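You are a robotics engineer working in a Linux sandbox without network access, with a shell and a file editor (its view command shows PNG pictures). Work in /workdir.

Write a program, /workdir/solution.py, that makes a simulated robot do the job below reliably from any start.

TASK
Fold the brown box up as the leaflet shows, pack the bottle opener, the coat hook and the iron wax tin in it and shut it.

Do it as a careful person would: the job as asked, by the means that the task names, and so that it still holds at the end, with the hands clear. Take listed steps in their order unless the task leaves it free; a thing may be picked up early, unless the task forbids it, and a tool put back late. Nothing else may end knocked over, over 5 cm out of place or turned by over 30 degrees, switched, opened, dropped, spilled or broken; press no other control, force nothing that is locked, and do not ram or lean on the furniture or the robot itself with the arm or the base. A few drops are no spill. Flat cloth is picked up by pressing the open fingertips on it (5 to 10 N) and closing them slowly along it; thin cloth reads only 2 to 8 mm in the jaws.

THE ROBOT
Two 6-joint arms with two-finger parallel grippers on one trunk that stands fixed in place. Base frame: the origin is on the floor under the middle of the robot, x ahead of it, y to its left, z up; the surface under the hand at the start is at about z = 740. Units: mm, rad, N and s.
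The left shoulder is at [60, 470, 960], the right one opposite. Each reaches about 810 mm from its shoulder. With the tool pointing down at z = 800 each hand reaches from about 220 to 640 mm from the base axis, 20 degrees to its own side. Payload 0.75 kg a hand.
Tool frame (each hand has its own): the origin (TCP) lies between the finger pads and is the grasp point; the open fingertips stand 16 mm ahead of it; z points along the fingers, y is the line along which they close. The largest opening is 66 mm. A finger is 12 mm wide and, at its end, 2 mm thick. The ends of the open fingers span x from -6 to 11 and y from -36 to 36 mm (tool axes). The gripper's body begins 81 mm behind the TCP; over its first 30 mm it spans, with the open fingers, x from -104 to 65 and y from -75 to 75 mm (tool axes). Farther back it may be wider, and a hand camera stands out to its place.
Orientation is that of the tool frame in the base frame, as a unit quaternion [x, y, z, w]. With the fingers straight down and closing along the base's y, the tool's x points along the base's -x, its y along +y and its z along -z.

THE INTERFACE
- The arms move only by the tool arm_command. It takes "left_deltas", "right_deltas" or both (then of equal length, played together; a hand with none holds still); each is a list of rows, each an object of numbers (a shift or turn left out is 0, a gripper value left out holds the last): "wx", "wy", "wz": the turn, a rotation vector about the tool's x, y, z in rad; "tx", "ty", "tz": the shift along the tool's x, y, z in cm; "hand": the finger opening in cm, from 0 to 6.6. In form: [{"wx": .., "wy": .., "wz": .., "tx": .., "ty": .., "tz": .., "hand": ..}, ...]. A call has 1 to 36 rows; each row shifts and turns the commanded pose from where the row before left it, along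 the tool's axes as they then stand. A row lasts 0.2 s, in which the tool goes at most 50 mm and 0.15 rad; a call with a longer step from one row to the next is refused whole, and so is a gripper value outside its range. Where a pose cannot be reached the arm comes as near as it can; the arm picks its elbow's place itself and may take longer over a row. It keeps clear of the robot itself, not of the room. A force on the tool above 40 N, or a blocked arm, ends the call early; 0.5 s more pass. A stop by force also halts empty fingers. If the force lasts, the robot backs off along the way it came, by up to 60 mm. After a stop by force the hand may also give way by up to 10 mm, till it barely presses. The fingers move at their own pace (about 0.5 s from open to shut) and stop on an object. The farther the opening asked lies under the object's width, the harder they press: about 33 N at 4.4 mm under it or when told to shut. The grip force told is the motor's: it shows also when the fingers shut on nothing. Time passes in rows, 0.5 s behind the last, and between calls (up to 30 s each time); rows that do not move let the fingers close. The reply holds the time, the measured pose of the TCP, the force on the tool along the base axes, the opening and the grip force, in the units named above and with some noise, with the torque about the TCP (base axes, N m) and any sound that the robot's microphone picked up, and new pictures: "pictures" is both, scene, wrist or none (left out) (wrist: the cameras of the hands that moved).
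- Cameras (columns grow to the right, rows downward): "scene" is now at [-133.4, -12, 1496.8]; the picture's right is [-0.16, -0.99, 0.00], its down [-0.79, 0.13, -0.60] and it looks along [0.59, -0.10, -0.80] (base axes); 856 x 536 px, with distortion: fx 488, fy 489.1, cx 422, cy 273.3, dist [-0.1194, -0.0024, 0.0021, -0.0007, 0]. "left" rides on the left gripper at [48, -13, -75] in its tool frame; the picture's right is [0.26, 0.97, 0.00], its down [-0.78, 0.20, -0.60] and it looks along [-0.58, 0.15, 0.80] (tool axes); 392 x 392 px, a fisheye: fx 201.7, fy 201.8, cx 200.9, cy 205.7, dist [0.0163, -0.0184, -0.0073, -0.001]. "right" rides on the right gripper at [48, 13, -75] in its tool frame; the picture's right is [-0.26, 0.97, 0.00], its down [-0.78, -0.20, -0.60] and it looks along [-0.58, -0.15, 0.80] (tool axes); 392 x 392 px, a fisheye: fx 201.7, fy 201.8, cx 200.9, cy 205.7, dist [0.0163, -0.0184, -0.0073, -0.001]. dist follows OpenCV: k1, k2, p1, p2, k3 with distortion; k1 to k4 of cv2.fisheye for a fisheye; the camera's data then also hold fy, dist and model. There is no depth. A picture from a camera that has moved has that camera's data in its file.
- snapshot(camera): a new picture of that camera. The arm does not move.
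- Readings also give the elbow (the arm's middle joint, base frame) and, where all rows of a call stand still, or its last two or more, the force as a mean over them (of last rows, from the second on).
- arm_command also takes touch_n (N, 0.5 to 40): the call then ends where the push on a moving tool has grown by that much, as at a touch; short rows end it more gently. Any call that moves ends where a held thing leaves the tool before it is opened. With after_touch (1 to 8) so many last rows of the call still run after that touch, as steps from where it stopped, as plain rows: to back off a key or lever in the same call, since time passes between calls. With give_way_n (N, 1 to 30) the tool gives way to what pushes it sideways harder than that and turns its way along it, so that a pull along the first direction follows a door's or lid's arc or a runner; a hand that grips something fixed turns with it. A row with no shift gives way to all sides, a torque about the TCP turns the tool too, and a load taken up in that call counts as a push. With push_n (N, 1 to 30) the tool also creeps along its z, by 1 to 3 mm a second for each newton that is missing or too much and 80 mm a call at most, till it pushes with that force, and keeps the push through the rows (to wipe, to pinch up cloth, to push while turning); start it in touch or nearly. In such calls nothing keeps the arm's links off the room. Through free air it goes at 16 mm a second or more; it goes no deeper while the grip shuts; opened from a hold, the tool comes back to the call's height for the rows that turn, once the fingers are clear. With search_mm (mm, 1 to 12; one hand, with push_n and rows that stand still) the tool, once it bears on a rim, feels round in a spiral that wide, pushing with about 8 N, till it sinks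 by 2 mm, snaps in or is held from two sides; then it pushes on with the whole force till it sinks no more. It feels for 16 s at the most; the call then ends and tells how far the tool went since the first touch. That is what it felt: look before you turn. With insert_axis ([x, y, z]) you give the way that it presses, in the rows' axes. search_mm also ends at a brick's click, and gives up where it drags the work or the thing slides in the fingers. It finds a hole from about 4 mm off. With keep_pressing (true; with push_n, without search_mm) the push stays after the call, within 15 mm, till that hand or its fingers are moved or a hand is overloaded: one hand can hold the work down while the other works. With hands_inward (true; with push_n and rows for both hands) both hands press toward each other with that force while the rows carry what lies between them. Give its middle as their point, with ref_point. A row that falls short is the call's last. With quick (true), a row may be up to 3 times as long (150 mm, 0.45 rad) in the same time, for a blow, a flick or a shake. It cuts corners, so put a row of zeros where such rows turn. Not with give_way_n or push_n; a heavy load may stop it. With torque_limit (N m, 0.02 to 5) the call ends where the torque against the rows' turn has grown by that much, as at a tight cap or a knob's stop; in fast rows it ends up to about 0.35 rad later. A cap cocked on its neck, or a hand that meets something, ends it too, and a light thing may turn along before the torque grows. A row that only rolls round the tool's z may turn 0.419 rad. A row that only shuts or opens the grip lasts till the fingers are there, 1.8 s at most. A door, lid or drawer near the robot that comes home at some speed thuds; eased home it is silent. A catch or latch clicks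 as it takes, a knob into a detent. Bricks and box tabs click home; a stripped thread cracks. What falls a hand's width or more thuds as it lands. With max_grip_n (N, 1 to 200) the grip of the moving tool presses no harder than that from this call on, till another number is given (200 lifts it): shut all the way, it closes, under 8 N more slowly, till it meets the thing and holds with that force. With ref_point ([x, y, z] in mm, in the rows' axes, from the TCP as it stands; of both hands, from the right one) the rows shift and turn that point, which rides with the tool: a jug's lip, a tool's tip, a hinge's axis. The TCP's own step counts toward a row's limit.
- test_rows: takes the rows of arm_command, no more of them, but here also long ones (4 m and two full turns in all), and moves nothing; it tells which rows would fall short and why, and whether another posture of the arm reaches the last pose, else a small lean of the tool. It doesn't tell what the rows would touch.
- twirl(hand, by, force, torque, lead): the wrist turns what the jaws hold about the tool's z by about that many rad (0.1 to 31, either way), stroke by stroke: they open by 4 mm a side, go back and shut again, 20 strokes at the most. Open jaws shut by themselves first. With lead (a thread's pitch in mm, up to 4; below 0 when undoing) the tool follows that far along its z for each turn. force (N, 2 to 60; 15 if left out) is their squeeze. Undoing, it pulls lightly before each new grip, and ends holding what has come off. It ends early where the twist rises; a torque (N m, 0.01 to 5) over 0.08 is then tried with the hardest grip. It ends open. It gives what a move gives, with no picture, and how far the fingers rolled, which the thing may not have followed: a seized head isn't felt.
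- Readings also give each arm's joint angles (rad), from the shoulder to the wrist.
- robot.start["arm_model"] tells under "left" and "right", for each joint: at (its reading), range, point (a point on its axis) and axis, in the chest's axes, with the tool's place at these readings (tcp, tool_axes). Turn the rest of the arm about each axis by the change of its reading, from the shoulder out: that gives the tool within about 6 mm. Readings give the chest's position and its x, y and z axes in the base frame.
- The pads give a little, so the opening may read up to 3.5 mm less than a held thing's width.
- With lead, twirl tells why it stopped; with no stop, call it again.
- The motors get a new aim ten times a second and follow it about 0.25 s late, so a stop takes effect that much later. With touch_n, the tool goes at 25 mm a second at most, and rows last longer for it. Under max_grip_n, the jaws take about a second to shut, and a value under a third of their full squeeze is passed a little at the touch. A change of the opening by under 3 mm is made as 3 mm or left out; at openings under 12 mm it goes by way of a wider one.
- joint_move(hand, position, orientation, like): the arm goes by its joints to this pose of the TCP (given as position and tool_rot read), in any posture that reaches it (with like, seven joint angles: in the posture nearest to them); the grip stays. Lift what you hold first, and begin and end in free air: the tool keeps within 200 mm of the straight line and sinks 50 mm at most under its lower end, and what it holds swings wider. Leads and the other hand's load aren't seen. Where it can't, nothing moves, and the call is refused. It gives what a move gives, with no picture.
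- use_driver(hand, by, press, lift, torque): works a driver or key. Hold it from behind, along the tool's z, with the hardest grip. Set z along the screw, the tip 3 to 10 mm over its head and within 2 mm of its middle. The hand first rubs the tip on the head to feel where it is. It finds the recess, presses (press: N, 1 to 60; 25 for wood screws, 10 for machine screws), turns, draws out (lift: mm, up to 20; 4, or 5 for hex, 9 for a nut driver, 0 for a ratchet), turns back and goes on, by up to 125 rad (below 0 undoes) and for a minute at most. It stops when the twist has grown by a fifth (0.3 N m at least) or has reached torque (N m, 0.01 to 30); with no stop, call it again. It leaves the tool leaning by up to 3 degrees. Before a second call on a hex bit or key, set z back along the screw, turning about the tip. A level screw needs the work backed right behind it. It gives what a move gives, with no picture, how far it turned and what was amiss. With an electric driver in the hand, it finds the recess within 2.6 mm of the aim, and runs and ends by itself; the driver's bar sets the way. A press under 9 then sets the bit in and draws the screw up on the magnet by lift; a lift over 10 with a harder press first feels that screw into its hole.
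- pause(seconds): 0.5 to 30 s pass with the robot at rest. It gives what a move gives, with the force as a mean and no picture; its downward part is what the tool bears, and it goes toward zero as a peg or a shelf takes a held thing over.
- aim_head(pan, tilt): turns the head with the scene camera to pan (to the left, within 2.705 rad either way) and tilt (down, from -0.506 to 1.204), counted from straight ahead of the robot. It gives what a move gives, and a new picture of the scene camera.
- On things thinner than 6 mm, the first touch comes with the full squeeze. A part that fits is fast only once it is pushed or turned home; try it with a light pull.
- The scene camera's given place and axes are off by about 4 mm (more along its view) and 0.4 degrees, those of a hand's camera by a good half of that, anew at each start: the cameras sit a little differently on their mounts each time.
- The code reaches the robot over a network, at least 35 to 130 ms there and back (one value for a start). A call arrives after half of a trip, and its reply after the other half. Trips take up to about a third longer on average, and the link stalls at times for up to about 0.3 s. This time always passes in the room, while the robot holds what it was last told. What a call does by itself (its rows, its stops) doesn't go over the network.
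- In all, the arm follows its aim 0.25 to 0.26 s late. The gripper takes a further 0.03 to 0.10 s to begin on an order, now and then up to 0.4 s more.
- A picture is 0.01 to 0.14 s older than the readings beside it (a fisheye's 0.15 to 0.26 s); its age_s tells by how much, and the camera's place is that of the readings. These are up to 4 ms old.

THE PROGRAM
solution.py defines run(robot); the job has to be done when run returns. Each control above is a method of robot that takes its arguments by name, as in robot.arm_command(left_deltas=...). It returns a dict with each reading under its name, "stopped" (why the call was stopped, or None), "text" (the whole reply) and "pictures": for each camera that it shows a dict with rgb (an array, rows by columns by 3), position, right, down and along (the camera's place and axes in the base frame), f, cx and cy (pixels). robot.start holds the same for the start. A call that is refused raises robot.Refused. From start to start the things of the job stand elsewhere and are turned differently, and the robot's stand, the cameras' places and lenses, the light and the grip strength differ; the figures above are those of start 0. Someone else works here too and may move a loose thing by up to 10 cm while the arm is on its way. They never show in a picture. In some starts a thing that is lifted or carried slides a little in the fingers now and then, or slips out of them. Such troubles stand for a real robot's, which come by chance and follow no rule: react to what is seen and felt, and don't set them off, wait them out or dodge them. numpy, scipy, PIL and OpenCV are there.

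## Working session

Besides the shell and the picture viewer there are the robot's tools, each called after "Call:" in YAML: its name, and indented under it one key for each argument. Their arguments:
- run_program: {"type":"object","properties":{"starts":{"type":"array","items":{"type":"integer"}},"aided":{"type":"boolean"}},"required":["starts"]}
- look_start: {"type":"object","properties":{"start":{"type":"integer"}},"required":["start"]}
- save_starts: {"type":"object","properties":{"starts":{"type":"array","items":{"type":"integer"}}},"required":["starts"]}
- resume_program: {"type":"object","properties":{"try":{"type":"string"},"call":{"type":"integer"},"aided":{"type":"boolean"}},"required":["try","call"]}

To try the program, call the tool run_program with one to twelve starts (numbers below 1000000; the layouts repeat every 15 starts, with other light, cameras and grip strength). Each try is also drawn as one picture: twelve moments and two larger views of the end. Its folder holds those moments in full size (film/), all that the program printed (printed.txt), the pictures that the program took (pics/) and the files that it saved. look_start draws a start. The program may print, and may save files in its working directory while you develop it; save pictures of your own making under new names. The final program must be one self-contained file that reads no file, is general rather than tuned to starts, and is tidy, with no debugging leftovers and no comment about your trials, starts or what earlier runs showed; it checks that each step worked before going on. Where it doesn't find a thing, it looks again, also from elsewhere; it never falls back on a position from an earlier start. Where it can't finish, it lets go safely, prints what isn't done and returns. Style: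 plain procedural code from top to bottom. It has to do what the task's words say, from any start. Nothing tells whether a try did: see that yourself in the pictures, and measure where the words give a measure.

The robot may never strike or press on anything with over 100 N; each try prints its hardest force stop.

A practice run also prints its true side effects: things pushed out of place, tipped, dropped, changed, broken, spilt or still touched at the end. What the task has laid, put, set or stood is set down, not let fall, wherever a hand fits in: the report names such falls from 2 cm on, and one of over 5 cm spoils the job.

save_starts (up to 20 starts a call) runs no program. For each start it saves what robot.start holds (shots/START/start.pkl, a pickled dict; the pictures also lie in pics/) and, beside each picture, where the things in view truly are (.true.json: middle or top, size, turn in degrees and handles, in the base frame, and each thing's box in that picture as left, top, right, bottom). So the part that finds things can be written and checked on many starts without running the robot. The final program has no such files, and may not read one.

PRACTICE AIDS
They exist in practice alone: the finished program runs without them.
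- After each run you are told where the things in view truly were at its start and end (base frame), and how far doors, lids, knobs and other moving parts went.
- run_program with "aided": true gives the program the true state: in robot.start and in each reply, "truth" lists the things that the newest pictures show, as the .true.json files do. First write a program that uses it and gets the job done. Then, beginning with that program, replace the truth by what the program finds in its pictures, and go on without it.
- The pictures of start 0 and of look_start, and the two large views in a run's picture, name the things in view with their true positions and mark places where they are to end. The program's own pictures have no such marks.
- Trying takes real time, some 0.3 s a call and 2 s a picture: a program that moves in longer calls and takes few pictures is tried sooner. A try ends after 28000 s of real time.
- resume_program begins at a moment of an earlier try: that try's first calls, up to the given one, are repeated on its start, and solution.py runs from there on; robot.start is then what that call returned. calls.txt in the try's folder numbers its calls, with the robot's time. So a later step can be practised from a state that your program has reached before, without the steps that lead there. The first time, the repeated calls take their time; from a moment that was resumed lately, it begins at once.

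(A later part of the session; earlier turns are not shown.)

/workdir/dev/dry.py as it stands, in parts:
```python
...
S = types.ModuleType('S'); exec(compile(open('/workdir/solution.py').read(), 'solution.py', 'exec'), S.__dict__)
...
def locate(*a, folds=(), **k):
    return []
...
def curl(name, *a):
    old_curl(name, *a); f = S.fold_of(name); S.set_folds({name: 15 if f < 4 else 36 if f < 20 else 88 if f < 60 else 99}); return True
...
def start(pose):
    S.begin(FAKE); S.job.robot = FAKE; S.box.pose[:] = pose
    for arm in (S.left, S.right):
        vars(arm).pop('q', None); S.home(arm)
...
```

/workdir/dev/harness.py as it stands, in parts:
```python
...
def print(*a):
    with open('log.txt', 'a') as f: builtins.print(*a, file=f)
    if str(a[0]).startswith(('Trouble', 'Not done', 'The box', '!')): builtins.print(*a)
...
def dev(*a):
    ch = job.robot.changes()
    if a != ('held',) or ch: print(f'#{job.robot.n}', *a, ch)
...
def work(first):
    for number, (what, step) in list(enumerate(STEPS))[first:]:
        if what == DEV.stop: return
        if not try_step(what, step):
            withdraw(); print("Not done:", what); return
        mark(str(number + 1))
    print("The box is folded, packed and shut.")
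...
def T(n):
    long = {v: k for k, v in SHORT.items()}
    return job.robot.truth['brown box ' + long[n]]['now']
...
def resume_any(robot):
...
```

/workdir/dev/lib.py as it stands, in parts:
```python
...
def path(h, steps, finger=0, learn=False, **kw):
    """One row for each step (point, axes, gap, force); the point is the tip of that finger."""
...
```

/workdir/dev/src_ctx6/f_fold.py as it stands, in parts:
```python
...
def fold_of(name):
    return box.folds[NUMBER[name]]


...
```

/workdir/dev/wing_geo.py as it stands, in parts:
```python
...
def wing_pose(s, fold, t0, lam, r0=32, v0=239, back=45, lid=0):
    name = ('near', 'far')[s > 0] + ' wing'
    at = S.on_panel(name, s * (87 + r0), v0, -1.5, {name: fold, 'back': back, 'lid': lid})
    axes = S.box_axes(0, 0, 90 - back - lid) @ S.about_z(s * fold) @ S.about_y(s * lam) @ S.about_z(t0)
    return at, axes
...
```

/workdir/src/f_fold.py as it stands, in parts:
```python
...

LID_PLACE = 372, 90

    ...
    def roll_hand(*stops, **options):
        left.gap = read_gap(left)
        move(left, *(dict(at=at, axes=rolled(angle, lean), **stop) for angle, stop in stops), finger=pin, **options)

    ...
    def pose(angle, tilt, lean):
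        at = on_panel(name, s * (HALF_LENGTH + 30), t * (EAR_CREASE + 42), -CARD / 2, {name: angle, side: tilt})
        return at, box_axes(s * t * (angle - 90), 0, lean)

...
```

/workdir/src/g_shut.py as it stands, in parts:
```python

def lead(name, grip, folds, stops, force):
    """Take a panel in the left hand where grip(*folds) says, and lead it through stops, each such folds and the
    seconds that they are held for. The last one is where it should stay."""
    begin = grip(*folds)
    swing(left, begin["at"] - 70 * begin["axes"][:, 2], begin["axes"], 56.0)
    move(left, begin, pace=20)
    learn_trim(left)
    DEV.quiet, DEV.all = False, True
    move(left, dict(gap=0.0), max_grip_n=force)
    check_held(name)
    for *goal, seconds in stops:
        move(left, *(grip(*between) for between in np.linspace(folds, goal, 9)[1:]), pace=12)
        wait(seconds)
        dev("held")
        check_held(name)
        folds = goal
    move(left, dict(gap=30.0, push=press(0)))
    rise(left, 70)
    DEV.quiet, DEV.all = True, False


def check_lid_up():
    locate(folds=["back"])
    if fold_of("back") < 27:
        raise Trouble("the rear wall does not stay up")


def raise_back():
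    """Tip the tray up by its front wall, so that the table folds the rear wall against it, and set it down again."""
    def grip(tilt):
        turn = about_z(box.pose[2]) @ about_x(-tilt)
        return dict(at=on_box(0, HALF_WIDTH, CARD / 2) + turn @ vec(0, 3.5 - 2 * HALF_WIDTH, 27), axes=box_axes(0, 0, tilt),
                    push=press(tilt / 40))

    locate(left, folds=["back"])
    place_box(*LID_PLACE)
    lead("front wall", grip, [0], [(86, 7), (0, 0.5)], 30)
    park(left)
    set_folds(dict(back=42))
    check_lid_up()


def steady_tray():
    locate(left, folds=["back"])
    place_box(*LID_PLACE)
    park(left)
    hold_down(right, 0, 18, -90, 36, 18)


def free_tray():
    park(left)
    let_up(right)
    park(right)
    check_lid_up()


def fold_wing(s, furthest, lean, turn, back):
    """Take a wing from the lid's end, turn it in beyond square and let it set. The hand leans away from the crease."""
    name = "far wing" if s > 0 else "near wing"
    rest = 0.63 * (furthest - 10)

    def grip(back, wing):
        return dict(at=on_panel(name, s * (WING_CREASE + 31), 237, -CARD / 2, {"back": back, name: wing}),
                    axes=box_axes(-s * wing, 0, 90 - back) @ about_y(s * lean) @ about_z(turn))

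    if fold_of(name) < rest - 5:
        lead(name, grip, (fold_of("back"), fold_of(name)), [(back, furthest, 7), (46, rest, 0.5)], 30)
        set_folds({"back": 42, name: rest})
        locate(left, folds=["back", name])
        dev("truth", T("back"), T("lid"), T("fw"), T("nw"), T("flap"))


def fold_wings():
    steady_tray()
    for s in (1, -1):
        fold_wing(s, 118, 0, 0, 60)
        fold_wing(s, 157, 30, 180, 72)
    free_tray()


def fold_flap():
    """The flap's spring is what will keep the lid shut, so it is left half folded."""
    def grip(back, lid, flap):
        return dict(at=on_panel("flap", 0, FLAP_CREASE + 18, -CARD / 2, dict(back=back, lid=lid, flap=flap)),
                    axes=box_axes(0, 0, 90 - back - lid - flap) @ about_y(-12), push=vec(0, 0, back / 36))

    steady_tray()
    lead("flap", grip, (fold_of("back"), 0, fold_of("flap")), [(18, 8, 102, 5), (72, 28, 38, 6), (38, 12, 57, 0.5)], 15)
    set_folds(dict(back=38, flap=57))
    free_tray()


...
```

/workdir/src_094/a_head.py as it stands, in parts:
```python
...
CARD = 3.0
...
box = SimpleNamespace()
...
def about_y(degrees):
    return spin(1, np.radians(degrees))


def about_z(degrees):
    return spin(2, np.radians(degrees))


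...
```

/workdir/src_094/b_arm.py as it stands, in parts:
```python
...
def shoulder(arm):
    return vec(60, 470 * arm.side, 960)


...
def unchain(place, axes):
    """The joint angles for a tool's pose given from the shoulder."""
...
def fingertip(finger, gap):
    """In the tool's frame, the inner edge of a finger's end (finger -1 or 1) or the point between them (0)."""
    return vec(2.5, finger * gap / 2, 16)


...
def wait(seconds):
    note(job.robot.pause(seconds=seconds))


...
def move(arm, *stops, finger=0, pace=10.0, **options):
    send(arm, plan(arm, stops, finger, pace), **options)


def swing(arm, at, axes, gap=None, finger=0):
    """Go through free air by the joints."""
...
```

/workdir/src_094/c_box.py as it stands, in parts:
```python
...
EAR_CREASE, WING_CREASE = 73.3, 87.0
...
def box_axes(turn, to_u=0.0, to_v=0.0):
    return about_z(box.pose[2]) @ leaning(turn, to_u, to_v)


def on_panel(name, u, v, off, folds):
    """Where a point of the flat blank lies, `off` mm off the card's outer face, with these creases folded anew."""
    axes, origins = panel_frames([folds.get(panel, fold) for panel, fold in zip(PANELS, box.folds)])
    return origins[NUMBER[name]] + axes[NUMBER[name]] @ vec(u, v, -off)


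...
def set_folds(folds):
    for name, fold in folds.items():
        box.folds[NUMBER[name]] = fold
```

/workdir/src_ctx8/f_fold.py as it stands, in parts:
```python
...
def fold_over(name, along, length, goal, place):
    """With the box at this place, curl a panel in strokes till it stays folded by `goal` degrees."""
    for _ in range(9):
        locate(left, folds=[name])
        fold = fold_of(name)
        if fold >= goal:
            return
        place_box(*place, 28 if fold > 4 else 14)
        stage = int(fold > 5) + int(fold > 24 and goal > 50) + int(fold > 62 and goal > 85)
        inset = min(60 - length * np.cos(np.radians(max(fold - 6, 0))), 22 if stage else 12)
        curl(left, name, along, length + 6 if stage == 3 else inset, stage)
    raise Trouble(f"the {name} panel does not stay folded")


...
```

View /workdir/runs/095_start2030/film.png

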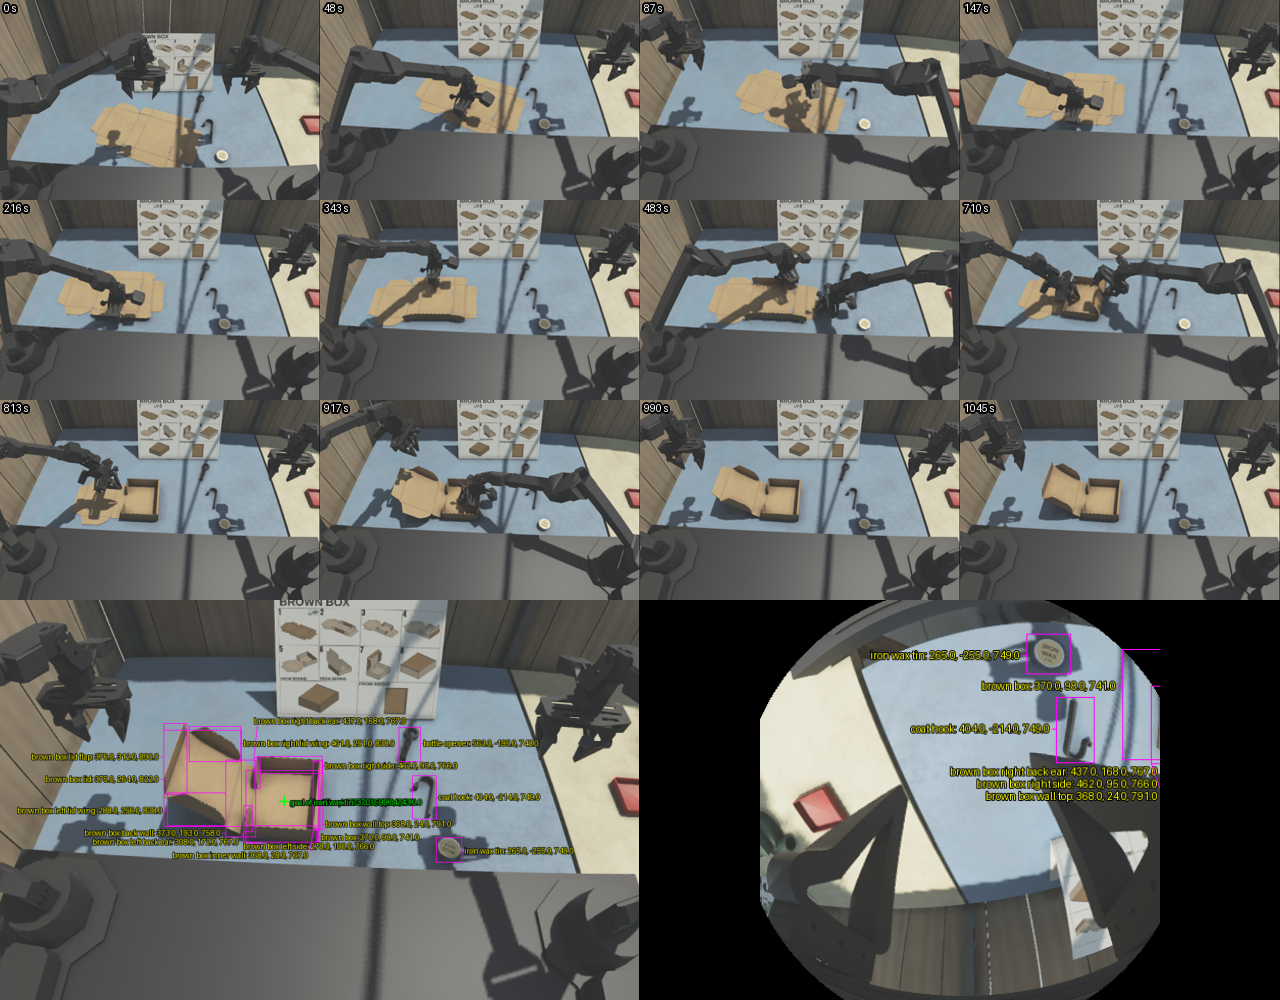

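```bash
cd /workdir; cat > dev/wing_search.py <<'E'
import sys; sys.path.insert(0,'/workdir/dev')
from wing_geo import *
start((365,90,0))
def margins(s, t0, pose, top, lam, f0, f1, back0):
    S.box.pose[:] = pose; rest = 0.63 * (f1 - 10)
    way = [(f0, back0, 70)] + [(f0 + (f1 - f0) * k, back0 + (top - back0) * k, 0) for k in np.linspace(0, 1, 9)] + [((f1 + rest) / 2, (top + 46) / 2, 0), (rest, 46, 0), (rest, 46, 70)]
    Q = []
    for f, b, out in way:
        at, axes = wing_pose(s, f, t0, lam, back=b, r0=31, v0=237)
        at = at - out * axes[:, 2]
        Q.append([*np.degrees(S.unchain(at - axes @ S.fingertip(0, 0) - S.shoulder(S.left), axes)), np.linalg.norm(at - axes[:, 2] * 216 - S.shoulder(S.left))])
    return np.array(Q)
if __name__ == '__main__':
  for centre in ((368, 100, 0), (385, 90, 0), (385, 90, -3), (395, 80, -2)):
    print(centre)
    for s, t0, top, lam, f0, f1 in ((1, 0, 60, 0, 0, 118), (1, 180, 72, 30, 68, 157), (-1, 0, 60, 0, 0, 118), (-1, 180, 72, 30, 68, 157)):
        Q = np.array([margins(s, t0, np.add(centre, d), top, lam, f0, f1, b) for d in product((-14, 14), (-14, 14), (-6, 6)) for b in (30, 46)])
        print(f'   s={s} lam={lam} q5 {Q[..., 4].min():.0f}..{Q[..., 4].max():.0f} q4 {Q[..., 3].min():.0f}..{Q[..., 3].max():.0f} q6 {Q[..., 5].min():.0f}..{Q[..., 5].max():.0f} span {Q[..., 6].min():.0f}..{Q[..., 6].max():.0f} jump {np.abs(np.diff(Q[:, 1:10, :6], axis=1)).max():.0f}')
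E
python3 dev/wing_search.py
```

```text
(368, 100, 0)
   s=1 lam=0 q5 48..86 q4 -74..-34 q6 20..124 span 367..496 jump 13
   s=1 lam=30 q5 33..93 q4 -39..29 q6 -126..-70 span 355..556 jump 10
   s=-1 lam=0 q5 33..76 q4 -95..-38 q6 -134..92 span 138..330 jump 29
   s=-1 lam=30 q5 17..89 q4 -65..3 q6 -9..149 span 152..474 jump 42
(385, 90, 0)
   s=1 lam=0 q5 49..86 q4 -74..-33 q6 18..122 span 385..511 jump 13
   s=1 lam=30 q5 34..97 q4 -38..28 q6 -127..-69 span 373..574 jump 10
   s=-1 lam=0 q5 33..76 q4 -97..-38 q6 -133..88 span 155..349 jump 29
   s=-1 lam=30 q5 17..92 q4 -64..1 q6 -9..147 span 170..493 jump 42
(385, 90, -3)
   s=1 lam=0 q5 52..89 q4 -71..-33 q6 17..124 span 402..533 jump 13
   s=1 lam=30 q5 34..102 q4 -37..27 q6 -125..-63 span 376..587 jump 9
   s=-1 lam=0 q5 37..78 q4 -89..-37 q6 -128..84 span 174..359 jump 28
   s=-1 lam=30 q5 21..94 q4 -64..-2 q6 -7..150 span 180..499 jump 41
(395, 80, -2)
   s=1 lam=0 q5 52..88 q4 -72..-32 q6 15..122 span 407..534 jump 13
   s=1 lam=30 q5 35..104 q4 -37..27 q6 -127..-65 span 388..595 jump 10
   s=-1 lam=0 q5 36..77 q4 -94..-37 q6 -131..83 span 177..368 jump 28
   s=-1 lam=30 q5 20..95 q4 -65..-1 q6 -8..147 span 189..511 jump 42
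```

```bash
cd /workdir; python3 - <<'E'
p='src/g_shut.py'; s=open(p).read()
s=s.replace('[(86, 7), (0, 0.5)], 30)','[(90, 7), (0, 0.5)], 30)').replace('''    set_folds(dict(back=42))
    check_lid_up()''','''    set_folds(dict(back=37))
    check_lid_up()''')
a=s.index('def fold_wing(s'); b=s.index('def fold_flap')
s=s[:a]+'''def fold_wing(s, furthest, lean, turn, back):
    """Take a wing from the lid's end, turn it in beyond square with the rear wall this far up, and let it set."""
    name = "far wing" if s > 0 else "near wing"
    guess, rest = fold_of(name), 0.63 * (furthest - 10)
    if guess >= rest:
        return

    def grip(back, wing):
        return dict(at=on_panel(name, s * (WING_CREASE + 31), 237, -CARD / 2, {"back": back, name: wing}),
                    axes=box_axes(-s * wing, 0, 90 - back) @ about_y(s * lean) @ about_z(turn))

    # A wing that is missed or lost is sought at another angle next time.
    if guess < 60:
        set_folds({name: (guess + 25) % 75})
    lead(name, grip, (fold_of("back"), guess), [(back, furthest, 7), (46, rest, 0.5)], 30)
    set_folds({"back": 37, name: rest})
    locate(left, folds=["back"])
    dev("truth", T("back"), T("lid"), T("fw"), T("nw"), T("flap"))


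def fold_wings():
    """In the second grip on each wing the hand leans away from the crease, so that its finger fits between wing and lid."""
    steady_tray()
    for s in (1, -1):
        fold_wing(s, 118, 0, 0, 60)
        fold_wing(s, 158, 30, 180, 72)
    free_tray()


'''+s[b:]
s=s.replace('\n\ndef lead(name','\n\ndef lead(name',1)
open(p,'w').write(s)
p='src/f_fold.py'; s=open(p).read()
s=s.replace('LID_PLACE = 372, 90','LID_PLACE = 385, 90, -2')
open(p,'w').write(s)
E
sed -n 1,82p src/f_fold.py; grep -n -i "stop" runs/094_start54/calls.txt | head; head -3 runs/094_start54/calls.txt | cut -c1-200
```

```text
# ---------------------------------------------------------------- folding

LID_PLACE = 385, 90, -2


def curl(name, along, length, stage):
    """Pin the level card inside a crease with one left finger, take the edge beyond the crease with the other one and
    roll the hand. Stage 0 lifts the panel, 1 squeezes it right over, 2 lays it flat."""
    _, crease, (du, dv), _ = PANELS[name]
    pin, turn, fold = -(du + dv), -90 * abs(du), fold_of(name)
    roll, force = (36 if name == "top" else 47, 43, 34)[stage], 18 if du < 0 else 22
    inset = length + 6 if stage == 2 else min(62 - length * np.cos(np.radians(max(fold - 6, 0))), 28 if fold > 70 else 22)
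    at = on_box(crease[0] - inset * du + along * abs(dv), crease[1] - inset * dv + along * abs(du), CARD)
    inward, axis = about_z(box.pose[2]) @ vec(-du, -dv, 0), about_z(box.pose[2]) @ vec(dv, -du, 0)

    def rolled(angle, lean):
        return turned(axis * angle) @ box_axes(turn, -abs(lean * dv), lean * abs(du))

    def roll_hand(*stops, **options):
        left.gap = read_gap(left)
        move(left, *(dict(at=at, axes=rolled(angle, lean), **stop) for angle, stop in stops), finger=pin, **options)

    lean = least_lean(left, lambda lean: [(at - rolled(angle, lean) @ vec(0, 33 * pin, 0), rolled(angle, lean)) for angle in (-6, roll + 5)])
    at[2] += 5.5 * np.sin(np.radians(abs(lean)))
    print('CURL', name, f'inset {inset:.0f} stage {stage} fold {fold:.0f} lean {lean}')
    swing(left, at + vec(0, 0, 85) - 5 * inward, rolled(5, lean), OPEN, pin)
    move(left, dict(at=at + vec(0, 0, 8) - 5 * inward, axes=rolled(-1, lean)), finger=pin, pace=20)
    learn_trim(left)
    move(left, dict(at=at + vec(0, 0, 4)), finger=pin, pace=4)
    DEV.quiet, DEV.all = False, True
    move(left, dict(at=at), dict(push=press(20) + 2 * inward * (stage > 0)), finger=pin, pace=4)
    try:
        if stage == 0:
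            # A flat panel's edge is only as high as the card is thick: the outer finger is lowered till the table bears it.
            torques = []
            for angle in np.arange(-1.6, -5.5, -0.4 if fold < 15 else -4):
                move(left, dict(at=at, axes=rolled(angle, lean)), finger=pin)
                torques.append(axis @ job.reply["left_ft_torque"])
                if torques[-1] - min(torques[-3:]) > 0.22 and read_tip(left, pin)[2] - read_tip(left, -pin)[2] > 2:
                    break
            print('   tips', read_tip(left, pin)[2] - TABLE, read_tip(left, -pin)[2] - TABLE, f'{angle:.1f}/{torques[-1] - min(torques[-3:]):.2f}')
            # The fingers close no farther than the roll needs, lest the inner one slide into the crease.
            send(left, [dict(hand=(length + 2 + inset / 4 - max(fold, 0) / 6) / 10)] + [{}] * 4, max_grip_n=11)
            at += inward * min((read_tip(left, pin) - at) @ inward + 4, 0)
            roll_hand((angle + 1.5, dict(push=press(force + 3) + inward)), pace=1)
            roll_hand((14, {}), (roll, dict(push=press(force - 6) + inward)), pace=2 if fold < 15 else 6)
        elif stage == 1:
            send(left, [dict(hand=(inset + 18) / 10)] + [{}] * 5, max_grip_n=6)
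            roll_hand((roll / 2, {}), pace=4)
            roll_hand((roll, dict(push=press(force - 6) + 2 * inward)), pace=4)
            before, least = OPEN + 3, max(inset - 15, 7.5)
            while least + 3 < read_gap(left) < before - 2:
                before = read_gap(left)
                roll_hand((roll, dict(gap=max(before - 9, least))), max_grip_n=10)
            if name in ("near", "far") and inset < 25 and read_gap(left) < 24:
                roll_hand((roll + 5, dict(gap=2.0, push=press(force - 11) + 2 * inward)), max_grip_n=20)
        else:
            roll_hand(*((angle, dict(gap=gap)) for angle, gap in ((14, 60), (29, 52), (34, 41), (31, 29), (17, 21))), pace=4, max_grip_n=15)
        wait((4, 8, 1.5)[stage])
        dev("held")
    finally:
        DEV.quiet, DEV.all = True, False
        # The crease can clamp a leaning fingertip, so the hand leaves the card upright; it ends aslant, to see the panel.
        left.gap = read_gap(left)
        move(left, dict(at=at, push=press(7)), dict(gap=OPEN), dict(axes=rolled(1, lean), push=press(4)),
             dict(at=at + vec(0, 0, 8), push=press(0)), finger=pin, pace=7, max_grip_n=15)
        move(left, dict(at=at + vec(0, 0, 8) - 90 * rolled(roll / 2, lean)[:, 2], axes=rolled(roll / 2, lean)), finger=pin, pace=30)


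def fold_over(name, along, length, goal, place):
    """With the box at this place, curl a panel in strokes till it stays folded by `goal` degrees."""
    for stroke in range(12):
        if fold_of(name) < goal:
            locate(left, folds=[name])
        fold = fold_of(name)
        if fold >= goal - max(stroke - 5, 0) * (goal > 50):
            return
        place_box(*place, slack=28 if stroke and fold > 15 else 14)
        curl(name, along + 4 * ((stroke + 1) % 3 - 1), length, int(fold > 30 and goal > 50) + int(fold > 62 and "wing" in name))
    raise Trouble(f"the {name} panel does not stay folded")
1 1.9 s joint_move
2 3.0 s joint_move
3 4.3 s aim_head
```

```bash
cd /workdir; python3 - <<'E'
p='src/f_fold.py'; s=open(p).read()
def rep(a,b):
    global s
    assert s.count(a)==1,a
    s=s.replace(a,b)
rep('LID_PLACE = 385, 90, -2\n\n\n','')
rep('def curl(name, along, length, stage):','def curl(name, along, length, squeeze):')
rep('roll the hand. Stage 0 lifts the panel, 1 squeezes it right over, 2 lays it flat."""','roll the hand. That lifts the panel; one that is lifted already can be squeezed right over."""')
rep('roll, force = (36 if name == "top" else 47, 43, 34)[stage], 18','roll, force = 43 if squeeze else 36 if name == "top" else 47, 18')
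rep('inset = length + 6 if stage == 2 else min(','inset = min(')
rep("stage {stage}","stage {int(squeeze)}")
rep('2 * inward * (stage > 0)','2 * inward * squeeze')
rep('        if stage == 0:','        if not squeeze:')
rep('        elif stage == 1:','        else:')
rep('if name in ("near", "far") and inset < 25 and','if inset < 25 and')
rep('''        else:
            roll_hand(*((angle, dict(gap=gap)) for angle, gap in ((14, 60), (29, 52), (34, 41), (31, 29), (17, 21))), pace=4, max_grip_n=15)
        wait((4, 8, 1.5)[stage])''','''        wait(8 if squeeze else 4)''')
rep('length, int(fold > 30 and goal > 50) + int(fold > 62 and "wing" in name))','length, fold > 30 and goal > 50)')
open(p,'w').write(s)
p='src/g_shut.py'; s=open(p).read()
s='\n\n# ---------------------------------------------------------------- the lid\n\nLID_PLACE = 385, 90, -2\n'+s
open(p,'w').write(s)
E
cat > dev/x1.py <<'E'
def run(robot):
    global LID_PLACE, send
    first = resume_any(robot)
    # reach of the extreme corners, asked of the robot
    keep_pose = box.pose.copy()
    for pose in ((365, 110, 6), (365, 70, 6), (405, 70, -9), (405, 110, -9)):
        box.pose[:] = pose
        for s, fold, lean, turn, back in ((-1, 0, 0, 0, 28), (-1, 0, 0, 0, 46), (-1, 68, 30, 180, 28), (-1, 68, 30, 180, 46), (1, 68, 30, 180, 28), (1, 158, 30, 180, 72)):
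            name = "far wing" if s > 0 else "near wing"
            at = on_panel(name, s * (WING_CREASE + 31), 237, -CARD / 2, {"back": back, name: fold}); axes = box_axes(-s * fold, 0, 90 - back) @ about_y(s * lean) @ about_z(turn)
            rows, real, state = [], send, dict(vars(left))
            send = lambda arm, r, **k: rows.extend(r)
            try:
                swing(left, at - 70 * axes[:, 2], axes, 56.0); move(left, dict(at=at), pace=40)
                print(pose, s, fold, back, len(rows), robot.test_rows(left_deltas=rows)['text'][:300])
            except Trouble as t: print(pose, s, fold, back, 'TROUBLE', t)
            send = real; vars(left).update(state)
    box.pose[:] = keep_pose
    LID_PLACE = 371, 104, 4
    work(first)
E
sh dev/mk.sh dev/x1.py;  python3 dev/dry.py | awk '/locking/,/shutting/'
```

```text
-- locking the front wall
right roll_front:943 rail~other.eye=23
right roll_front:943 rail~other.eye=18
right roll_front:946 rail~other.eye=18
right roll_front:952 rail~other.eye=25
right roll_front:952 rail~other.eye=24
right roll_front:954 rail~other.eye=29
right roll_front:957 rail~other.eye=29
right roll_front:958 rail~other.eye=29
right roll_front:961 rail~other.eye=29
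-- raising the rear wall
-- folding the wings
-- folding the flap
left lead:1050 eye~near wing=5
left lead:1050 rail~other.forearm=16
-- shutting the lid
```

Call:
resume_program:
  try: "090_start2030"
  call: 428
  aided: true

```text
start 2030: the program ran to its end; ended at 1307 s after 274 calls; force stops 0; side effects: none; picture: runs/096_start2030/film.png
truly, at the start (base frame, mm): brown box middle [367.0, 11.0, 741.0], turned -18.0 degrees; bottle opener middle [563.0, -195.0, 748.0], turned -20.0 degrees; brown box inside top [367.0, 13.0, 743.0], turned -18.0 degrees; coat hook middle [404.0, -214.0, 749.0], turned 166.0 degrees; iron wax tin middle [265.0, -255.0, 749.0], turned 66.0 degrees; brown box back wall middle [399.0, 107.0, 741.0], turned to -0.0 degrees (shut 90.0, open 0.0); brown box left side middle [256.0, 48.0, 741.0], turned to 0.0 degrees (shut 90.0, open 0.0); brown box left back ear middle [288.0, 143.0, 741.0], turned to 0.0 degrees (shut 90.0, open 0.0); brown box right front ear middle [444.0, -123.0, 741.0], turned to -0.0 degrees (shut 90.0, open 0.0); brown box inner wall middle [317.0, -137.0, 741.0], turned to -0.0 degrees (shut 90.0, open 0.0); brown box wall top middle [326.0, -111.0, 741.0], turned to -0.0 degrees (shut 90.0, open 0.0); brown box front wall middle [334.0, -85.0, 741.0], turned to -0.0 degrees (shut 90.0, open 0.0); brown box lid middle [429.0, 198.0, 741.0], turned to 0.0 degrees (shut 90.0, open 0.0); brown box right side middle [477.0, -26.0, 741.0], turned to 0.0 degrees (shut 90.0, open 0.0); brown box right back ear middle [508.0, 70.0, 741.0], turned to 0.0 degrees (shut 90.0, open 0.0); brown box left front ear middle [224.0, -49.0, 741.0], turned to -0.0 degrees (shut 90.0, open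 0.0)
truly, at the end (base frame, mm): brown box middle [349.0, 44.0, 741.0], turned 0.0 degrees; bottle opener middle [302.0, 48.0, 751.0], turned 90.0 degrees; brown box inside top [349.0, 46.0, 743.0], turned 0.0 degrees; coat hook middle [374.0, 46.0, 752.0], turned -89.0 degrees; iron wax tin middle [347.0, 26.0, 752.0], turned 102.0 degrees; brown box back wall middle [349.0, 122.0, 766.0], turned to 87.7 degrees (shut 90.0, open 0.0); brown box left back ear middle [284.0, 117.0, 766.0], turned to 91.3 degrees (shut 90.0, open 0.0); brown box right back ear middle [413.0, 117.0, 766.0], turned to 91.3 degrees (shut 90.0, open 0.0); brown box lid middle [349.0, 51.0, 789.0], turned to 93.7 degrees (shut 90.0, open 0.0); brown box wall top middle [349.0, -29.0, 791.0], turned to 81.3 degrees (shut 90.0, open 0.0); brown box left lid wing middle [262.0, 48.0, 770.0], turned to 90.4 degrees (shut 90.0, open 0.0); brown box front wall middle [349.0, -32.0, 766.0], turned to 89.5 degrees (shut 90.0, open 0.0); brown box right lid wing middle [436.0, 49.0, 770.0], turned to 89.7 degrees (shut 90.0, open 0.0); brown box left side middle [257.0, 44.0, 766.0], turned to 89.7 degrees (shut 90.0, open 0.0); brown box left front ear middle [287.0, -29.0, 766.0], turned to 89.6 degrees (shut 90.0, open 0.0); brown box inner wall middle [349.0, -25.0, 767.0], turned to 97.8 degrees (shut 90.0, open 0.0)
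truly, parts that move: brown box back wall turns from 90 (shut) to 0 (open) degrees: -0 at the start, -0 to 90.7 on the way, 87.7 at the end; brown box left side turns from 90 (shut) to 0 (open) degrees: 0 at the start, 0 to 89.7 on the way, 89.7 at the end; brown box left back ear turns from 90 (shut) to 0 (open) degrees: 0 at the start, 0 to 94.8 on the way, 91.3 at the end; brown box right front ear turns from 90 (shut) to 0 (open) degrees: -0 at the start, -0 to 89.6 on the way, 89.6 at the end; brown box inner wall turns from 90 (shut) to 0 (open) degrees: -0 at the start, -0 to 99.4 on the way, 97.8 at the end; brown box wall top turns from 90 (shut) to 0 (open) degrees: -0 at the start, -0 to 81.3 on the way, 81.3 at the end; brown box front wall turns from 90 (shut) to 0 (open) degrees: -0 at the start, -0 to 90.5 on the way, 89.5 at the end; brown box lid turns from 90 (shut) to 0 (open) degrees: 0 at the start, -1.6 to 93.7 on the way, 93.7 at the end
The box is folded, packed and shut.
```

```bash
cd /workdir && ls runs | tail -5 && grep -v "^ " runs/096_start2030/log.txt | head -120 | cut -c1-260
```

```text
094_start54
094_start55
094_start56
095_start2030
096_start2030
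(365, 110, 6) -1 0 28 19 left hand would fall short: row 18, 19 (row 18: the arm would meet the robot's body; short by 27.0 mm and 0.017 rad; another posture of the arm reaches the last pose)
(365, 110, 6) -1 0 46 15 every row is in reach
(365, 110, 6) -1 68 28 29 every row is in reach
(365, 110, 6) -1 68 46 30 every row is in reach
(365, 110, 6) 1 68 28 9 every row is in reach
(365, 110, 6) 1 158 72 14 every row is in reach
(365, 70, 6) -1 0 28 18 every row is in reach
(365, 70, 6) -1 0 46 15 every row is in reach
(365, 70, 6) -1 68 28 29 every row is in reach
(365, 70, 6) -1 68 46 30 every row is in reach
(365, 70, 6) 1 68 28 8 every row is in reach
(365, 70, 6) 1 158 72 14 every row is in reach
(405, 70, -9) -1 0 28 19 every row is in reach
(405, 70, -9) -1 0 46 17 every row is in reach
(405, 70, -9) -1 68 28 30 every row is in reach
(405, 70, -9) -1 68 46 31 every row is in reach
(405, 70, -9) 1 68 28 10 every row is in reach
(405, 70, -9) 1 158 72 16 every row is in reach
(405, 110, -9) -1 0 28 19 every row is in reach
(405, 110, -9) -1 0 46 17 every row is in reach
(405, 110, -9) -1 68 28 30 every row is in reach
(405, 110, -9) -1 68 46 31 every row is in reach
(405, 110, -9) 1 68 28 11 every row is in reach
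(405, 110, -9) 1 158 72 16 every row is in reach
#431 seen 450 0.014 0.87 [369.   98.3  -0.3] back:-0.1 
#440 seen 362 0.012 0.75 [374.9 101.5   3.2] box=375,105,0/3/0
#447 held box=375,104,0/3/0
#452 seen 299 0.008 0.94 [372.5 100.4   2.8] back:36.6 
MARK 8 call=452 t=867 
#455 seen 465 0.009 0.94 [373.1 100.4   2.7] back:36.0 
#470 seen 297 0.008 0.79 [373.1  99.1   3.3] back:37.9 lid=-1.4
#470 truth 39.6 -1.4 68.6 0.5 -1.4 
#475 held box=372,104,0/4/0 lid=0.4
#482 seen 294 0.009 0.79 [373.1  99.6   4.4] back:36.6 
#482 truth 38.4 -1.6 89.9 0.5 0.4 
#487 held lid=-1.3
#494 seen 347 0.007 0.76 [370.7  99.7   3.8] back:37.6 
#494 truth 39.9 -1.3 89.9 67.7 -8.5 
#499 held box=372,103,0/4/0 lid=0.0
#506 seen 445 0.006 0.71 [368.6 100.8   1.8] back:38.3 
#506 truth 39.0 0.1 89.9 90.5 -1.8 
#512 seen 354 0.007 0.94 [368.2 100.2   2.1] back:38.8 
MARK 9 call=512 t=1007 
#515 seen 464 0.008 0.93 [367.9 100.3   1.9] back:38.2 
#535 seen 332 0.010 0.93 [366.7  97.8   2.7] back:43.2 box=369,102,0/2/0
MARK 10 call=535 t=1063 box=369,102,0/2/0 back=41.6 front=89.5 inner=98.0 nbe=92.3 nfe=89.6 nw=90.5 near=88.8 flap=58.8 fbe=92.0 ffe=89.6 fw=89.8 far=88.8 top=81.0
#537 seen 331 0.010 0.93 [366.7  97.8   2.7] back:43.2 
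#538 found bott 0.90 [ 561.5 -194.5  340.5] coat 0.84 [ 402.5 -215.5  165. ] iron 0.62 [ 267.5 -257.5    0. ] 
#541 close 0.95 [ 563. -196.  341.] 
#551 seen 183 0.005 0.62 [347.8  45.5   0.6] box=348,48,0/0/0
#557 gripped 15.7 
#562 set 15.7 [-0.3 -2.7 -1. ] 
#568 inside 0.89 [300.3  47.5  89.5] [301.8  49.   90.6] back=40.9
#571 seen 260 0.010 0.90 [346.1  44.9   0.6] back:42.3 
#572 found coat 0.84 [ 402.5 -215.5  166.5] iron 0.60 [ 267.5 -257.5    0. ] 
#575 close 0.93 [ 404.  -215.5  166.5] 
#580 gripped 4.3 
#585 set 4.3 [-2.3 -3.1 -1.9] 
#591 inside 0.85 [373.6  46.9 270.5] [377.1  49.2 -89.4] 
#594 seen 253 0.010 0.87 [346.2  44.9   0.6] back:42.3 
#595 found iron 0.59 [ 270.5 -259.   288. ] 
#598 close 0.93 [ 264.5 -257.5   86. ] 
#603 gripped 47.3 
#612 inside 0.13 [424.7 -25.1 174.5] [349.4  27.   90.6] 
#615 seen 256 0.010 0.87 [346.2  44.9   0.6] back:42.2 
#616 found iron 0.62 [ 276.5 -256.   309. ] 
#619 close 0.93 [ 270.5 -253.   296. ] 
#624 gripped 46.1 
#629 set 46.1 [-2.4 -2.4 -3.1] 
#635 inside 0.82 [345.2  21.4  56. ] [349.4  27.   90.6] box=349,48,0/0/0
#638 seen 253 0.011 0.86 [346.9  45.4   0.8] 
#638 left over bott 0.15 coat 0.12 iron 0.13 
MARK 11 call=638 t=1232 
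#640 seen 261 0.010 0.86 [347.   45.    0.5] back:40.4 lid:1.9 
#678 seen 219 0.007 0.90 [345.6  42.2  -0. ] lid:88.6 
MARK 12 call=678 t=1307 box=349,44,0/0/0 back=87.7 front=89.5 inner=97.8 nbe=91.3 nfe=89.6 nw=90.4 near=89.7 lid=93.7 flap=86.1 fbe=91.3 ffe=89.6 fw=89.7 far=89.7 top=81.3
The box is folded, packed and shut.
```

```bash
cd /workdir && cat src/g_shut.py && cat dev/mk.sh && cat dev/final.py
```

```text
# ---------------------------------------------------------------- the lid

LID_PLACE = 385, 90, -2


def lead(name, grip, folds, stops, force):
    """Take a panel in the left hand where grip(*folds) says, and lead it through stops, each such folds and the
    seconds that they are held for. The last one is where it should stay."""
    begin = grip(*folds)
    swing(left, begin["at"] - 70 * begin["axes"][:, 2], begin["axes"], 56.0)
    move(left, begin, pace=20)
    learn_trim(left)
    DEV.quiet, DEV.all = False, True
    move(left, dict(gap=0.0), max_grip_n=force)
    check_held(name)
    for *goal, seconds in stops:
        move(left, *(grip(*between) for between in np.linspace(folds, goal, 9)[1:]), pace=12)
        wait(seconds)
        dev("held")
        check_held(name)
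        folds = goal
    move(left, dict(gap=30.0, push=press(0)))
    rise(left, 70)
    DEV.quiet, DEV.all = True, False


def check_lid_up():
    locate(folds=["back"])
    if fold_of("back") < 27:
        raise Trouble("the rear wall does not stay up")


def raise_back():
    """Tip the tray up by its front wall, so that the table folds the rear wall against it, and set it down again."""
    def grip(tilt):
        turn = about_z(box.pose[2]) @ about_x(-tilt)
        return dict(at=on_box(0, HALF_WIDTH, CARD / 2) + turn @ vec(0, 3.5 - 2 * HALF_WIDTH, 27), axes=box_axes(0, 0, tilt),
                    push=press(tilt / 40))

    locate(left, folds=["back"])
    place_box(*LID_PLACE)
    lead("front wall", grip, [0], [(90, 7), (0, 0.5)], 30)
    park(left)
    set_folds(dict(back=37))
    check_lid_up()


def steady_tray():
    locate(left, folds=["back"])
    place_box(*LID_PLACE)
    park(left)
    hold_down(right, 0, 18, -90, 36, 18)


def free_tray():
    park(left)
    let_up(right)
    park(right)
    check_lid_up()


def fold_wing(s, furthest, lean, turn, back):
    """Take a wing from the lid's end, turn it in beyond square with the rear wall this far up, and let it set."""
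    name = "far wing" if s > 0 else "near wing"
    guess, rest = fold_of(name), 0.63 * (furthest - 10)
    if guess >= rest:
        return

    def grip(back, wing):
        return dict(at=on_panel(name, s * (WING_CREASE + 31), 237, -CARD / 2, {"back": back, name: wing}),
                    axes=box_axes(-s * wing, 0, 90 - back) @ about_y(s * lean) @ about_z(turn))

    # A wing that is missed or lost is sought at another angle next time.
    if guess < 60:
        set_folds({name: (guess + 25) % 75})
    lead(name, grip, (fold_of("back"), guess), [(back, furthest, 7), (46, rest, 0.5)], 30)
    set_folds({"back": 37, name: rest})
    locate(left, folds=["back"])
    dev("truth", T("back"), T("lid"), T("fw"), T("nw"), T("flap"))


def fold_wings():
    """In the second grip on each wing the hand leans away from the crease, so that its finger fits between wing and lid."""
    steady_tray()
    for s in (1, -1):
        fold_wing(s, 118, 0, 0, 60)
        fold_wing(s, 158, 30, 180, 72)
    free_tray()


def fold_flap():
    """The flap's spring is what will keep the lid shut, so it is left half folded."""
    def grip(back, lid, flap):
        return dict(at=on_panel("flap", 0, FLAP_CREASE + 18, -CARD / 2, dict(back=back, lid=lid, flap=flap)),
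                    axes=box_axes(0, 0, 90 - back - lid - flap) @ about_y(-12), push=vec(0, 0, back / 36))

    steady_tray()
    lead("flap", grip, (fold_of("back"), 0, fold_of("flap")), [(18, 8, 102, 5), (72, 28, 38, 6), (38, 12, 57, 0.5)], 15)
    set_folds(dict(back=38, flap=57))
    free_tray()


def tuck_lid():
    """The left hand backs the rear wall and tips the lid over; the right one steadies the box, then tucks the flap in."""
    park(left)
    forward = about_z(box.pose[2]) @ vec(0, -1, 0)
    DEV.quiet = False
    reach_in(right, on_box(0, -HALF_WIDTH - 6, 38), box_axes(-90, 0, -40), 50.0, 0, (0, -12, 0))
    swing(left, on_box(0, 280, 170), box_axes(0, 0, 70), OPEN, 1)
    move(left, dict(at=on_box(0, 270, 35)), dict(at=on_box(0, 220, 35)), finger=1, pace=25)
    learn_trim(left)
    heel = on_box(0, HALF_WIDTH + 2, 35)
    for v in (160, 120, 100):
        move(left, dict(at=on_box(0, v, 35)), finger=1, pace=8)
    move(left, dict(at=heel, push=2.5 * forward), finger=1, pace=8)
    for roll in (62, 54, 46, 38):
        move(left, dict(at=heel, axes=box_axes(0, 0, roll), push=1.5 * forward + press(1.5)), finger=1, pace=4)
    move(left, dict(push=press(1.5)), finger=1)
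    move(right, dict(at=on_box(0, -118, 41)), dict(at=on_box(0, -118, 125)), dict(at=on_box(0, -85, 128)), pace=15)
    learn_trim(right)
    for lid, flap in ((63, 60), (63, 75), (63, 90), (64, 102), (67, 107), (70, 108), (73, 108), (76, 107), (79, 104), (82, 100)):
        folds = dict(back=90, lid=lid, flap=flap)
        at, force = on_panel("flap", 0, FLAP_CREASE + 22, 4.2, folds), 0.062 * (flap - 50)
        inward = (on_panel("flap", 0, FLAP_CREASE + 22, 3.2, folds) - at) * force
        send_both(plan(left, [dict(at=heel, axes=box_axes(0, 0, 38 - (lid - 63) / 1.15), push=press(1.5) + (0.5 + force) * forward)], 1, 4),
                  plan(right, [dict(at=vec(*at[:2], max(at[2] - 3.5, TABLE + 58)), push=inward)], 0, 6))
    move(left, dict(push=press(1.5) + forward), finger=1)
    move(right, dict(at=on_box(0, -90, 62), push=press(0)), dict(at=on_box(0, -90, 95)), dict(at=on_box(0, -52, 95)), pace=15)
    move(right, dict(at=on_box(0, -52, 56)), dict(push=press(8)), pace=4)
    move(left, dict(at=heel + vec(0, 0, 8) - 10 * forward, push=press(0)), finger=1)
    rise(left, 90)
    park(left)
    wait(8)
    let_up(right)
    park(right)


def shut_lid():
    """Shut the lid, and see that it stays shut with the hands clear."""
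    locate(folds=["back", "lid"])
    place_box(*PACKING_PLACE, slack=24)
    tuck_lid()
    wait(5)
    pose = box.pose.copy()
    set_folds(dict(back=88, lid=93, flap=86))
    with suppress(Trouble):
        locate(folds=["lid"])
        if fold_of("lid") > 85:
            return
    box.pose[:] = pose
    set_folds(dict(back=48, lid=52, flap=60))
    raise Trouble("the lid does not stay shut")

cd /workdir && cat src/[a-y]_*.py dev/harness.py ${1:-dev/x.py} > solution.py && python3 -m py_compile solution.py
"""Build the final solution.py from src/ without the dev lines."""
import glob, re, sys
text = ''.join(open(p).read() for p in sorted(glob.glob('/workdir/src/[a-y]_*.py')))
lines = [l for l in text.split('\n') if not re.match(r"\s*(DEV\.|dev\(|keep\(|mark\(|print\('CURL'|print\('   tips')", l)]
text = '\n'.join(lines).rstrip() + '\n'
text = re.sub(r'\n+(# -{20,} )', r'\n\n\n\1', text)
assert 'DEV' not in text and 'truth' not in text
compile(text, 'solution.py', 'exec')
open(sys.argv[1] if len(sys.argv) > 1 else '/workdir/solution.py', 'w').write(text)
print(len(text.split('\n')), 'lines; longest', max(map(len, text.split('\n'))))
```

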